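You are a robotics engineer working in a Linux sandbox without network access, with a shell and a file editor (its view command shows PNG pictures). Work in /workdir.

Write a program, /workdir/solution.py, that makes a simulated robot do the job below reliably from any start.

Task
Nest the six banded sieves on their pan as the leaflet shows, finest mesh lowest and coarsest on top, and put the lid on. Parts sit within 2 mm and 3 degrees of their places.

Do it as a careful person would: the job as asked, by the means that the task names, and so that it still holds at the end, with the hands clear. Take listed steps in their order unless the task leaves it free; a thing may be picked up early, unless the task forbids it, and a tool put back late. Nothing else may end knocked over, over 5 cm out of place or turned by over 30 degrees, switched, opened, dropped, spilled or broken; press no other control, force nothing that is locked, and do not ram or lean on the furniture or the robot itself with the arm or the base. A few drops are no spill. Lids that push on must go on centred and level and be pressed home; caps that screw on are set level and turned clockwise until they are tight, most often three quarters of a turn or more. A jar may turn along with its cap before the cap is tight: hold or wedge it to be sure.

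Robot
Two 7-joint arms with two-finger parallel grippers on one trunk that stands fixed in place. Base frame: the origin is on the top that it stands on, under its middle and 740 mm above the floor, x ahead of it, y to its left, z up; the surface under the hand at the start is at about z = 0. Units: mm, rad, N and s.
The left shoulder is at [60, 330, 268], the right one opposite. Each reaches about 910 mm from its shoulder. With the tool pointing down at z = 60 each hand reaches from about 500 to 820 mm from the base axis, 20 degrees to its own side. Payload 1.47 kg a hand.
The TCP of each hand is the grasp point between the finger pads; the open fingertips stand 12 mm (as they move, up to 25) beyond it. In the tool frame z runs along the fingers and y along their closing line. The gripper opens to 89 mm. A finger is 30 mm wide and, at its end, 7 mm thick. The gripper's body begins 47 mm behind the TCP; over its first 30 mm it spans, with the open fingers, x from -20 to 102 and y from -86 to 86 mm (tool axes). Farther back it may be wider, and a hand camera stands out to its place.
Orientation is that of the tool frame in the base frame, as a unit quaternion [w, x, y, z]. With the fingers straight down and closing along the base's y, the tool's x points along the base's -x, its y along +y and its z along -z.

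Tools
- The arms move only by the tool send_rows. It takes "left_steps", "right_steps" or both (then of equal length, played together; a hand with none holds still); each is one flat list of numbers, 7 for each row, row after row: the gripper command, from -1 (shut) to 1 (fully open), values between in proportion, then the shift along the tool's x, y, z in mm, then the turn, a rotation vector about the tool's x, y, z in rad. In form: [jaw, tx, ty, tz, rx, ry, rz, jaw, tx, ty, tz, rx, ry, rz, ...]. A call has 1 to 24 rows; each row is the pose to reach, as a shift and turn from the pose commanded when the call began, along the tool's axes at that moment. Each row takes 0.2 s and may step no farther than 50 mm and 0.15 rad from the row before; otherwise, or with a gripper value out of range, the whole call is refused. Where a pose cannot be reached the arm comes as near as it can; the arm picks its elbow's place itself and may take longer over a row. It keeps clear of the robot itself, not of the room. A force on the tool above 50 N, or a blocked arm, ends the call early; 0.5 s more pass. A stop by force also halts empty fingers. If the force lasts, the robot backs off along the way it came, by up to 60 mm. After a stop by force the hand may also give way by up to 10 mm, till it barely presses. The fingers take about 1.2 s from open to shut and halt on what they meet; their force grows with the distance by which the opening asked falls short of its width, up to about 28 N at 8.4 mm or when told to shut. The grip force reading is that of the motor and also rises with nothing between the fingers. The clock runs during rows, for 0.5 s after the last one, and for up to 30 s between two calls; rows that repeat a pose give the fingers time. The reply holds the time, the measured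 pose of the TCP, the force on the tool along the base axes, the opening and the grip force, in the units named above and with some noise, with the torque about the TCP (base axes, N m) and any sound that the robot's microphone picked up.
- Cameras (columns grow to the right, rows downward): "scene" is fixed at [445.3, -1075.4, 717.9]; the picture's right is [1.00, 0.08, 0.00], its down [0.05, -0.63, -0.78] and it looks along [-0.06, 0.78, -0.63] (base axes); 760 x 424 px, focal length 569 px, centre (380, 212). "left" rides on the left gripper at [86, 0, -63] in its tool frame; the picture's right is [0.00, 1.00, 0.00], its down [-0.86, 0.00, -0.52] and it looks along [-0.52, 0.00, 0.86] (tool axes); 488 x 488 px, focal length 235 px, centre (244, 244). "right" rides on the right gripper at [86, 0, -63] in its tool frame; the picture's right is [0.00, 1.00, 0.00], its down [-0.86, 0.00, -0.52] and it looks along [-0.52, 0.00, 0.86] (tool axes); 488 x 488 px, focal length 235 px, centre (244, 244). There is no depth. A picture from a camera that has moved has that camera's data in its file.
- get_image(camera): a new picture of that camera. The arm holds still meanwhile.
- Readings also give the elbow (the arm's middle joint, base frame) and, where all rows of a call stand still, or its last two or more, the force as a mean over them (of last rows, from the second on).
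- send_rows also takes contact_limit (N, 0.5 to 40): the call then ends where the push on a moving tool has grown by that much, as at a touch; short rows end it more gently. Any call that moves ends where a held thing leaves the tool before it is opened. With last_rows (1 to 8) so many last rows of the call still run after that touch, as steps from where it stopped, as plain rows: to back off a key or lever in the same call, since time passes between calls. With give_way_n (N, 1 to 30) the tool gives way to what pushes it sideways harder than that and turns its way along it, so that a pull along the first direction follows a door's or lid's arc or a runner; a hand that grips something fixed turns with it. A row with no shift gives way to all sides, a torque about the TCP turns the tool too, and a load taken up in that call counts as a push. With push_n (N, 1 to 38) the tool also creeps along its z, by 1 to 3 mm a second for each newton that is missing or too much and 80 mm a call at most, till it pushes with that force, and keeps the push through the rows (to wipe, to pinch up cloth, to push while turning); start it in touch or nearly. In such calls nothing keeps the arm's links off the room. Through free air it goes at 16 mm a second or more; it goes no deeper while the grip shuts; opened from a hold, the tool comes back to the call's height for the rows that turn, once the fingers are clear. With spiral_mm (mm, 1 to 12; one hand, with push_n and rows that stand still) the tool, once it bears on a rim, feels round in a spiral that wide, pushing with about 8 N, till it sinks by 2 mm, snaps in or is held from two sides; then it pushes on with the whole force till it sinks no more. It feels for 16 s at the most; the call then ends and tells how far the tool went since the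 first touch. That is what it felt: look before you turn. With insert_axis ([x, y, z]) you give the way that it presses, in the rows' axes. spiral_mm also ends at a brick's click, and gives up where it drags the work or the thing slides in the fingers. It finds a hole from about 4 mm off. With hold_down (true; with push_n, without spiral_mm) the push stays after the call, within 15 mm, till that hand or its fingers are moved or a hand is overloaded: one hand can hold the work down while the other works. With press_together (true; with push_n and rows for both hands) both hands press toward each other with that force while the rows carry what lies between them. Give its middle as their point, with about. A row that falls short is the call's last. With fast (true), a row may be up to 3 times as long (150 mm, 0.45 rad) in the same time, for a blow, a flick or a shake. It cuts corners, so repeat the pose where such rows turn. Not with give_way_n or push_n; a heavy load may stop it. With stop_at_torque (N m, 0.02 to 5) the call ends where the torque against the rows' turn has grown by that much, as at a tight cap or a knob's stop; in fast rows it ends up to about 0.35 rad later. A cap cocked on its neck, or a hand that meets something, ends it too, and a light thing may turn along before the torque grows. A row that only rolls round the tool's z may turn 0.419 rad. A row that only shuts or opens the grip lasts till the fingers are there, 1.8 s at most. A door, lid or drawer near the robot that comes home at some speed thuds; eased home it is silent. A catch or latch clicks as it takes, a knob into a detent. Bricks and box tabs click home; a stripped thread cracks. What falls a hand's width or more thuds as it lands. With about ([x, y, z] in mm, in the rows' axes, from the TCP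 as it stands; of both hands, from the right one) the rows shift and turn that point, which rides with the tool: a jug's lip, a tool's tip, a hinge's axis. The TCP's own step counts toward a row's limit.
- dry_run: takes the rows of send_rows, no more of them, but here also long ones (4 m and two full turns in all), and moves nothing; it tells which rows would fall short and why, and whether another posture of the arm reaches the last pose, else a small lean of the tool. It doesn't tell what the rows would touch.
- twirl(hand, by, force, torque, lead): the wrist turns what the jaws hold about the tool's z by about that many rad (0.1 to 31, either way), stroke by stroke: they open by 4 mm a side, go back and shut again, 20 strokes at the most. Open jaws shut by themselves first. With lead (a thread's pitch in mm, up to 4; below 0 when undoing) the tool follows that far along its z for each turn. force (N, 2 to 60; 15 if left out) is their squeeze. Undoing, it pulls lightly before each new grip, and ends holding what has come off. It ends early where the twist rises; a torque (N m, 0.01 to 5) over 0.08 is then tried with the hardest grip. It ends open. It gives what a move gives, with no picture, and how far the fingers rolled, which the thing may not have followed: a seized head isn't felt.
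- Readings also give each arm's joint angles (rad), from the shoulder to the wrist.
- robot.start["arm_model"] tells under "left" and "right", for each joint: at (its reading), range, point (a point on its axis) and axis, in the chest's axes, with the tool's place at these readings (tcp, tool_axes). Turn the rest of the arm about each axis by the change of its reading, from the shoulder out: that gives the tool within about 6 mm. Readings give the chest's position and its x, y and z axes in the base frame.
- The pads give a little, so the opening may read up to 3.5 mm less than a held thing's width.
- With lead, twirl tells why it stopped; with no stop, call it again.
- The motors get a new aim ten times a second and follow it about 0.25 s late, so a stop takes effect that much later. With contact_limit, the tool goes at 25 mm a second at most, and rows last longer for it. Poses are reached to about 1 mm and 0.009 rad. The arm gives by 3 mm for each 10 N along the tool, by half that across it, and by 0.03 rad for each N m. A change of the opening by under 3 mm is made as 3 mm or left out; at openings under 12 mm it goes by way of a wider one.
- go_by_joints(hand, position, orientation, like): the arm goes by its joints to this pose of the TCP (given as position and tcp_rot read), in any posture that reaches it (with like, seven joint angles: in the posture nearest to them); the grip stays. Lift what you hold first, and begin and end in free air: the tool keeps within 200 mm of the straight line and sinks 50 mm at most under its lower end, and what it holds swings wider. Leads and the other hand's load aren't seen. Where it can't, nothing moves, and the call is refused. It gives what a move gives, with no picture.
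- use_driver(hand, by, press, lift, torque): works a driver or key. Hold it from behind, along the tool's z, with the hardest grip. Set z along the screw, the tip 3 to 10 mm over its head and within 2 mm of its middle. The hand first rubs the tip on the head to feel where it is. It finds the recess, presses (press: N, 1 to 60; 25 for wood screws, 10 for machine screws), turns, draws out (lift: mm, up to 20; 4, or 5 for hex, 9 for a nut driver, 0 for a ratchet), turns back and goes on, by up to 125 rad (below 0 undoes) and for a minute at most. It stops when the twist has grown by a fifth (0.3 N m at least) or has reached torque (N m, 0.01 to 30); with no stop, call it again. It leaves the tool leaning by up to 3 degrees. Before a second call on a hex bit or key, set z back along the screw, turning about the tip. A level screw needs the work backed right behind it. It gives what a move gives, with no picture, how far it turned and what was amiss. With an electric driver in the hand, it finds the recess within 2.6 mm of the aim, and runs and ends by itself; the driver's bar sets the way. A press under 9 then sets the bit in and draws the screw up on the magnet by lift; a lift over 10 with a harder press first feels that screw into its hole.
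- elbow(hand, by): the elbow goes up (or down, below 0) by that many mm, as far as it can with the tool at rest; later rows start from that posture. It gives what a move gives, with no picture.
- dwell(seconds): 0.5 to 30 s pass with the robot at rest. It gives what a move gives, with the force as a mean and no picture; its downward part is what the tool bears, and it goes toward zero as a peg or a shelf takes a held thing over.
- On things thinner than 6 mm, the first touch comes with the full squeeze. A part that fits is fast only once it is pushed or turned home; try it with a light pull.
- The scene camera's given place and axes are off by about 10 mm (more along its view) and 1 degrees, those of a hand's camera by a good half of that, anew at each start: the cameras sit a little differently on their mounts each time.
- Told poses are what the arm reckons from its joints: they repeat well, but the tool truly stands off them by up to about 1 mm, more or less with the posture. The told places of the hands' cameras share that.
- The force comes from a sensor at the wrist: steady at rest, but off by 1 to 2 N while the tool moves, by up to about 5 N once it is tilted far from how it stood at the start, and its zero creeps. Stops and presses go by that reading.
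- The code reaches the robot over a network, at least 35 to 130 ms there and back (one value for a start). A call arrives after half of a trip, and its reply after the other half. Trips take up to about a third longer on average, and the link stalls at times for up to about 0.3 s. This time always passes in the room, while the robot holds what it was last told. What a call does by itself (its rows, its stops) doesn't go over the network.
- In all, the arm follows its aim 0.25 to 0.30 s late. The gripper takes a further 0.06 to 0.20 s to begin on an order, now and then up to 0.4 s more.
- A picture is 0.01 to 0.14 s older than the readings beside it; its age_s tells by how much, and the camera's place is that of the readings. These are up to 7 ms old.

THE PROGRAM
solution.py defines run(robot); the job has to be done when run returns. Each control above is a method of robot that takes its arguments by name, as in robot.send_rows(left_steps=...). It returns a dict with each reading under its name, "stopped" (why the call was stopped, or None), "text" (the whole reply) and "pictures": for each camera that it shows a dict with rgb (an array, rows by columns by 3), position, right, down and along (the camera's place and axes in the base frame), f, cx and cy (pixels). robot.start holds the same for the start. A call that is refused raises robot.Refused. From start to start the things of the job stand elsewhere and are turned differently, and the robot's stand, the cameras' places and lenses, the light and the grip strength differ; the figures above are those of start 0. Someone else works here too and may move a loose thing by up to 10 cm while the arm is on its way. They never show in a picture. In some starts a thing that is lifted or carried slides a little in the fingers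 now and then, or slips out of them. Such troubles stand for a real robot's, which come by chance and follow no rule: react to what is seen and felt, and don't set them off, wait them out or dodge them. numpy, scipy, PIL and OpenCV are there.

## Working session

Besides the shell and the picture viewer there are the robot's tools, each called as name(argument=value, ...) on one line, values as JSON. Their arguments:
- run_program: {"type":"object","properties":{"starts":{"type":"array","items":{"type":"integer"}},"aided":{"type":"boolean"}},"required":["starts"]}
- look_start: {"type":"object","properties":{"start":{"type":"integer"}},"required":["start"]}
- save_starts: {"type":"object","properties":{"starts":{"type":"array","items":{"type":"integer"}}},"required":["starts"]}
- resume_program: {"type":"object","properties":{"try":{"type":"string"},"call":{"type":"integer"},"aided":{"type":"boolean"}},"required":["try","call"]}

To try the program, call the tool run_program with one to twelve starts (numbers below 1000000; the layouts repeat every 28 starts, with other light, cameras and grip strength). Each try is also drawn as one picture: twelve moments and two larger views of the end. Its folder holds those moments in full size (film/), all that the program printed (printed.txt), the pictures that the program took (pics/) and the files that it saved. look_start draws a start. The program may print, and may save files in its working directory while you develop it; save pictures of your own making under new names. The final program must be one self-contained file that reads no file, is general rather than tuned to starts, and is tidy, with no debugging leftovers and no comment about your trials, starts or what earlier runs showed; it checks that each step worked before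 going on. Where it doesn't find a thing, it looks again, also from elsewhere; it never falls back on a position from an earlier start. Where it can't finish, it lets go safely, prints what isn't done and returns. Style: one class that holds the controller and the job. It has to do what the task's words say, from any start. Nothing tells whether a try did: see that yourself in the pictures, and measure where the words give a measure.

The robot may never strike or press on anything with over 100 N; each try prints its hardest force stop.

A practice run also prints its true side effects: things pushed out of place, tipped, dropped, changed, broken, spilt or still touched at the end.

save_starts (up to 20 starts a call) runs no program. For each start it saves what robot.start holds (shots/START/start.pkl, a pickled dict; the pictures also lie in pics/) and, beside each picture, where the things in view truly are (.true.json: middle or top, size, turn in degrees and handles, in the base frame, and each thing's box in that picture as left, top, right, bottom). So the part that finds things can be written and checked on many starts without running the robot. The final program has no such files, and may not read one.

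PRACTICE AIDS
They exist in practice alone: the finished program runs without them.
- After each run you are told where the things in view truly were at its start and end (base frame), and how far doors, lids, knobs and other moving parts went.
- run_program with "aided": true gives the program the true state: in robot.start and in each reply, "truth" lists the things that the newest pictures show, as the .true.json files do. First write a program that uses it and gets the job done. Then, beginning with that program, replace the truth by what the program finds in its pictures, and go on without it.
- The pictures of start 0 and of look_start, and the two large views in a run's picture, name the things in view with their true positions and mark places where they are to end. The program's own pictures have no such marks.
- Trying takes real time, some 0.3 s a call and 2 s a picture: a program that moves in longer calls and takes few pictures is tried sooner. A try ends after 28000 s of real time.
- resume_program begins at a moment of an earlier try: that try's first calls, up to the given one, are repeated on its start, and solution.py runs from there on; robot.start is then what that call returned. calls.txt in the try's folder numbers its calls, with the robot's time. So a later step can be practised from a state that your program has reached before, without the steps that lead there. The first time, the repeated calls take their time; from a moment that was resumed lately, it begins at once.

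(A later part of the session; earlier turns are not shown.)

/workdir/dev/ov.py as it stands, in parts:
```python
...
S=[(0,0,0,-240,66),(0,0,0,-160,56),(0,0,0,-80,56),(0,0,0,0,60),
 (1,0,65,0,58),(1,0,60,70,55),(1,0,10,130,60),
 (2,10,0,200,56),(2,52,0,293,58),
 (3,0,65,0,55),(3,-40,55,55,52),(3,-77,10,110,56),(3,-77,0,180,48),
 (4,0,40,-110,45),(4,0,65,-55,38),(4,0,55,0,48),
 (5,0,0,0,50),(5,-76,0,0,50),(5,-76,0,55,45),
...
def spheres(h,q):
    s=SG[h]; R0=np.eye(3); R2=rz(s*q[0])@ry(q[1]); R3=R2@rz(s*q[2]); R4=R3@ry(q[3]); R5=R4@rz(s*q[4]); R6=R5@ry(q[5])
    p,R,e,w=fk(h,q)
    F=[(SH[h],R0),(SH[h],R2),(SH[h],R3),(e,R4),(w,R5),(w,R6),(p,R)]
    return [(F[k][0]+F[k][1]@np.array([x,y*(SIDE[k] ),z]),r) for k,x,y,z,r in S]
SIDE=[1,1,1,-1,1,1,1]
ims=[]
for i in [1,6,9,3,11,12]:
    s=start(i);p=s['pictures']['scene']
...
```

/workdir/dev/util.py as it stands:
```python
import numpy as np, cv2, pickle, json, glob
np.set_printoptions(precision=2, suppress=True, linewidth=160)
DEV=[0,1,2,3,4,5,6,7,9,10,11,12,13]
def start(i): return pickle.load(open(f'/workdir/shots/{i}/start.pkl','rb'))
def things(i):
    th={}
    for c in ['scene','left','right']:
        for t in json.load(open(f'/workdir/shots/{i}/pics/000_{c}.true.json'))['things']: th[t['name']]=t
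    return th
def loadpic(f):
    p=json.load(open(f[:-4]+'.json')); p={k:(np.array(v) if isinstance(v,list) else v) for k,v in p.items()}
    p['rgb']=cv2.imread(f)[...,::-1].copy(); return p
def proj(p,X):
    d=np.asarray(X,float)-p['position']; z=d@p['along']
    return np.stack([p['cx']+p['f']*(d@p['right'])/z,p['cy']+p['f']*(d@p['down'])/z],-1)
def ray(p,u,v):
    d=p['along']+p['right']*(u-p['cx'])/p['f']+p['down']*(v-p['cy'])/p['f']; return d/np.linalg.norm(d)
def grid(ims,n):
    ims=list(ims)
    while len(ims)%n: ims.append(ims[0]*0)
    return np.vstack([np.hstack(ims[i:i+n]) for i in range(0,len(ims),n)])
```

View /workdir/m1.png

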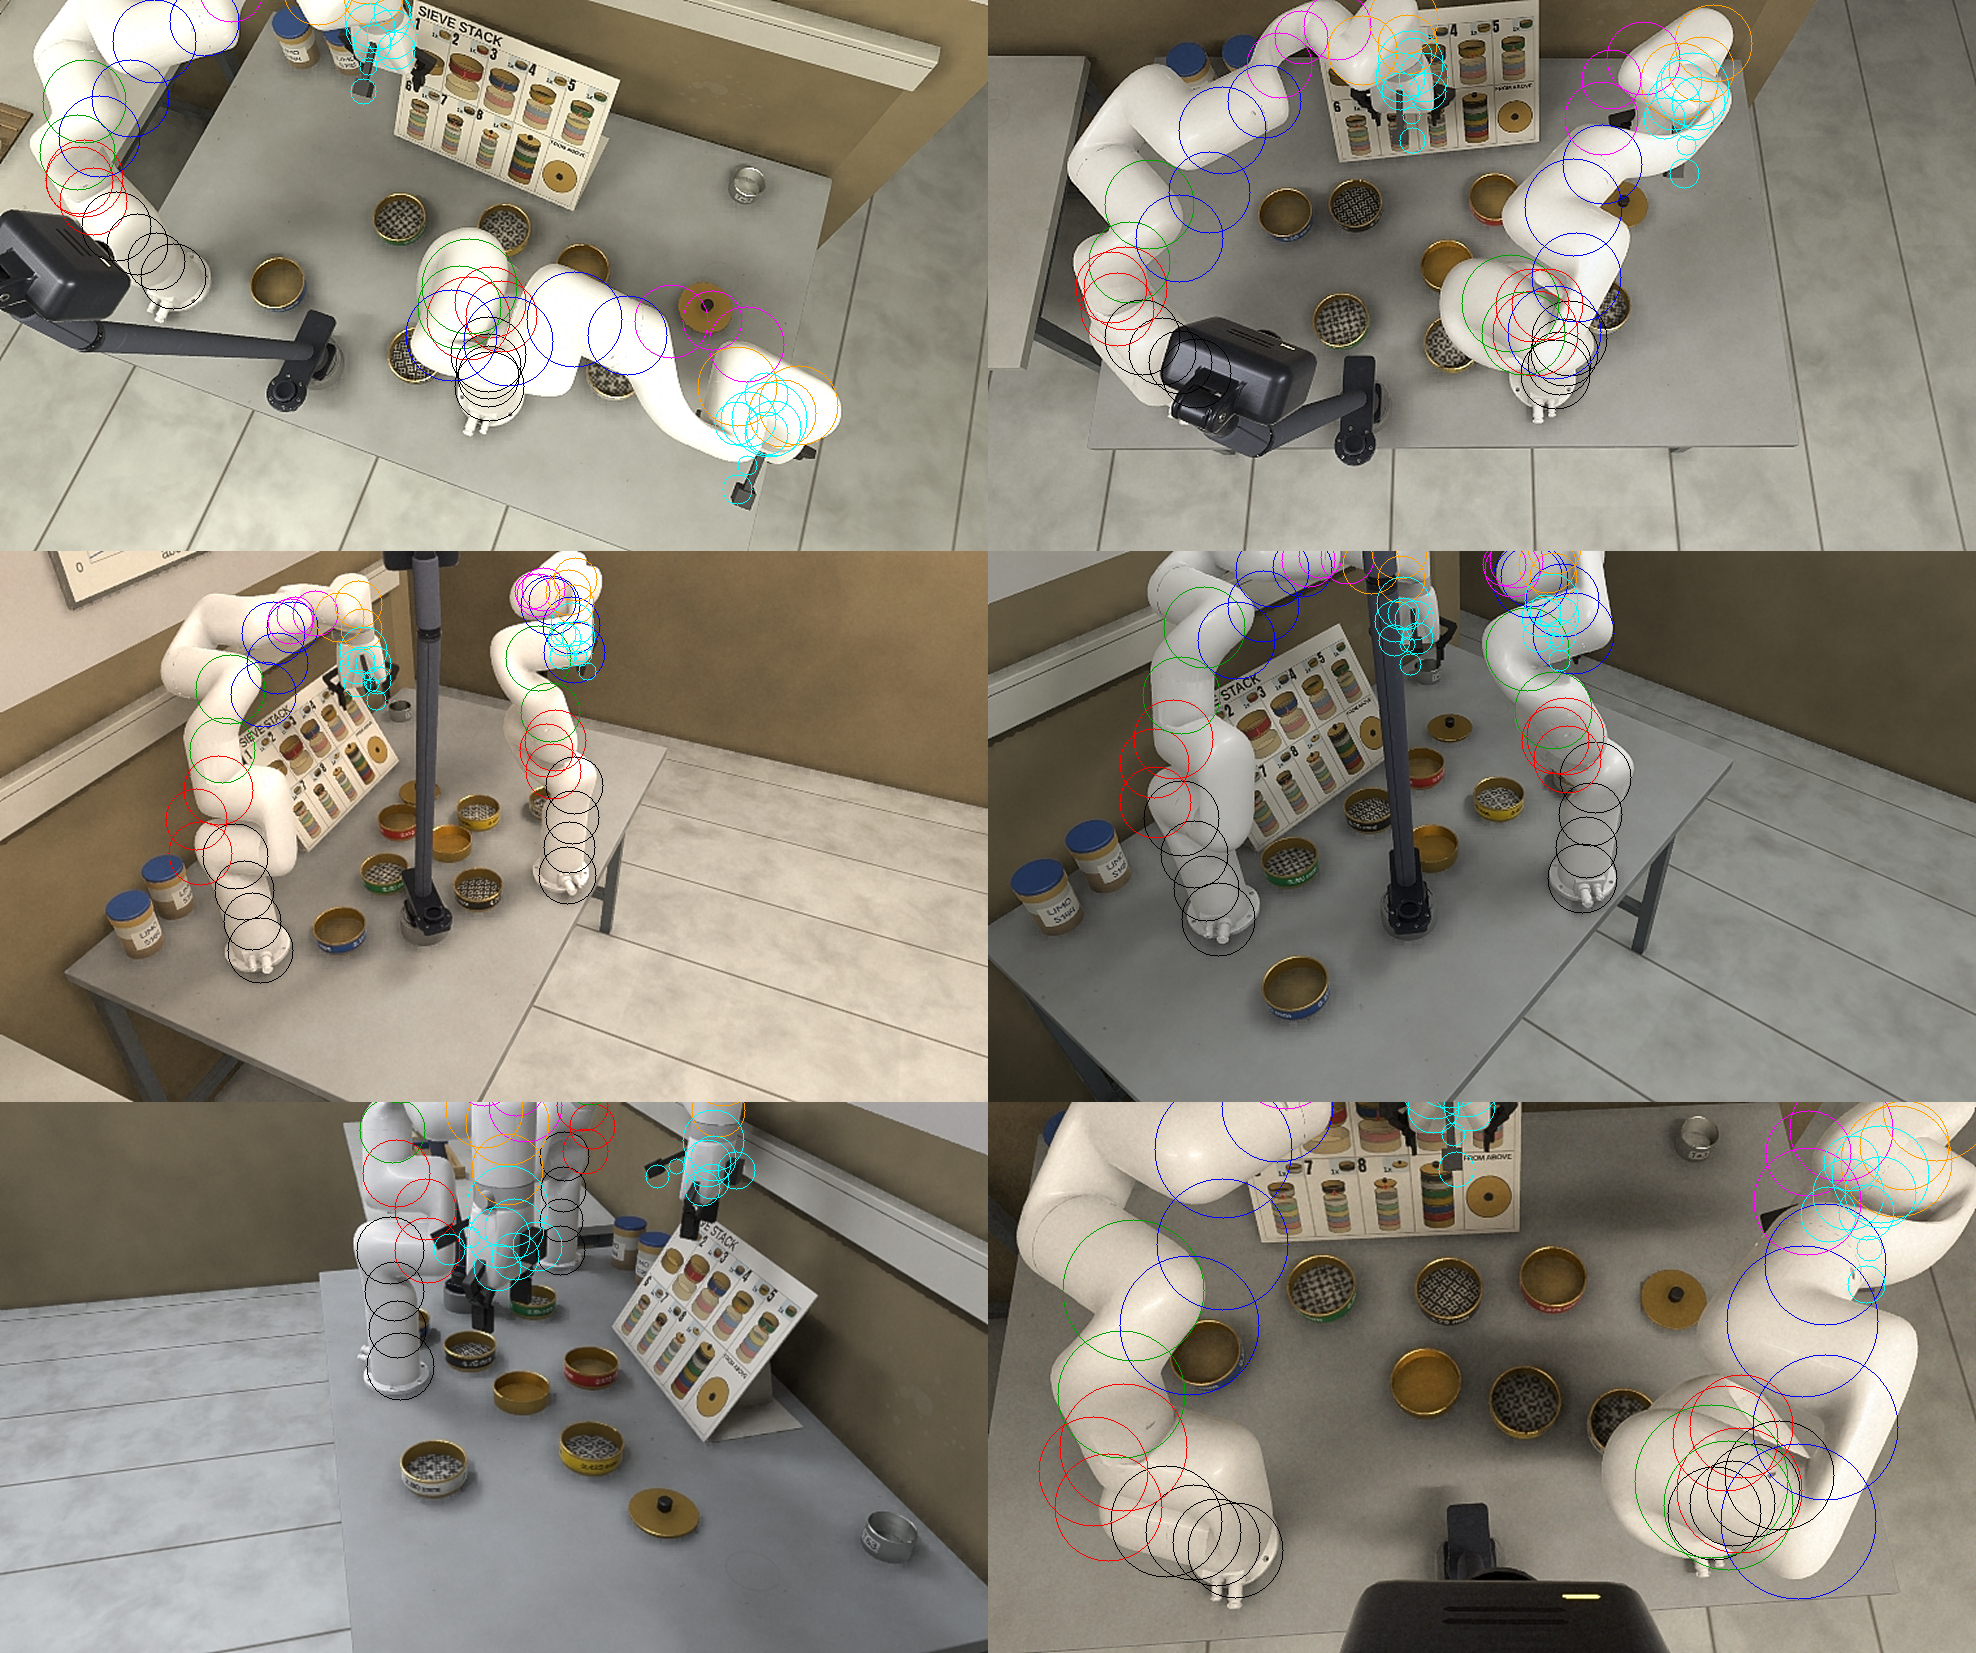

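```bash
cd /workdir; python3 - <<'EOF'
s=open('dev/ov.py').read()
s=s.replace("(1,0,65,0,58),(1,0,60,70,55),(1,0,10,130,60)","(1,0,75,0,58),(1,0,80,65,56),(1,0,10,110,64)")
s=s.replace("(3,0,65,0,55),(3,-40,55,55,52),(3,-77,10,110,56),(3,-77,0,180,48)","(3,0,-75,0,55),(3,-60,-80,65,55),(3,-77,-5,90,58),(3,-77,0,170,50)")
s=s.replace("(4,0,40,-110,45),(4,0,65,-55,38),(4,0,55,0,48)","(4,0,-30,-115,45),(4,0,-65,-55,38),(4,0,-55,0,48)")
s=s.replace("SIDE[k] )","s if k<6 else 1)").replace("for i in [1,6,9,3,11,12]","for i in [1,6,9,7]")
open('dev/ov.py','w').write(s)
EOF
python3 dev/ov.py
```

```text
(no output)
```

View /workdir/m1.png

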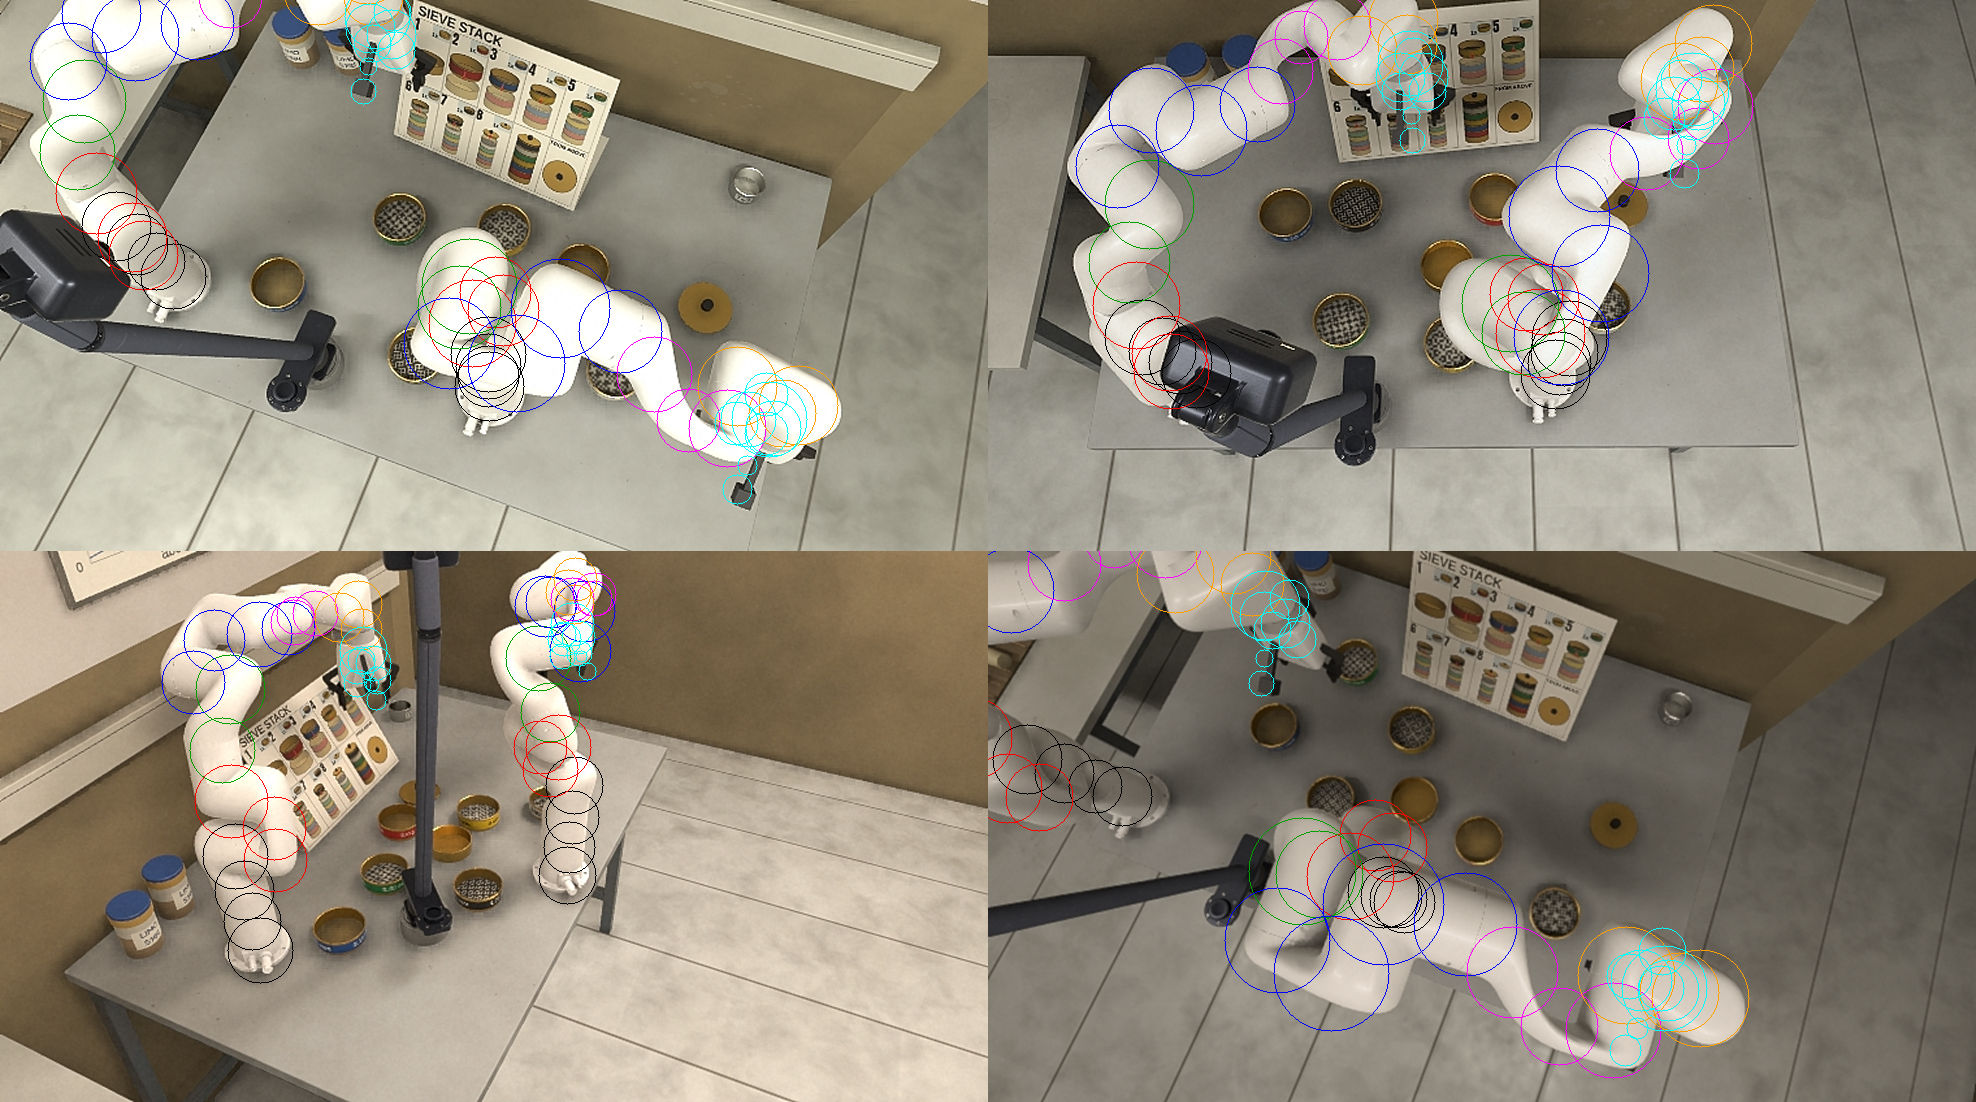

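```bash
cd /workdir; cat > dev/lf.py <<'EOF'
exec(open('dev/util.py').read())
def rect(p,t,k=1.0):
    a=np.radians(t['yaw']); e=np.array([np.cos(a),np.sin(a),0]); n=np.array([-e[1],e[0],0])
    o=np.array([*t['centre'][:2],0])-96.5*n; up=np.array([0,0,265/297])+n*134/297
    U,V=np.meshgrid(np.arange(-240,240,1/k),np.arange(320,-20,-1/k))
    uv=proj(p,o+U[...,None]*e+V[...,None]*up).astype(np.float32)
    return cv2.remap(p['rgb'][...,::-1],uv[...,0]-.5,uv[...,1]-.5,cv2.INTER_CUBIC)
ims=[]
for i,c in [(0,'scene'),(1,'scene'),(2,'scene'),(3,'scene'),(4,'scene'),(5,'left'),(6,'left'),(7,'scene'),(9,'left'),(10,'scene'),(11,'scene'),(12,'left'),(13,'scene'),(13,'left'),(1,'left'),(2,'left')]:
    im=rect(start(i)['pictures'][c],things(i)['sieve stack leaflet']); cv2.rectangle(im,(30,23),(450,320),(255,0,255)); ims.append(im)
cv2.imwrite('m1.png',grid(ims,4))
EOF
python3 dev/lf.py
```

```text
(no output)
```

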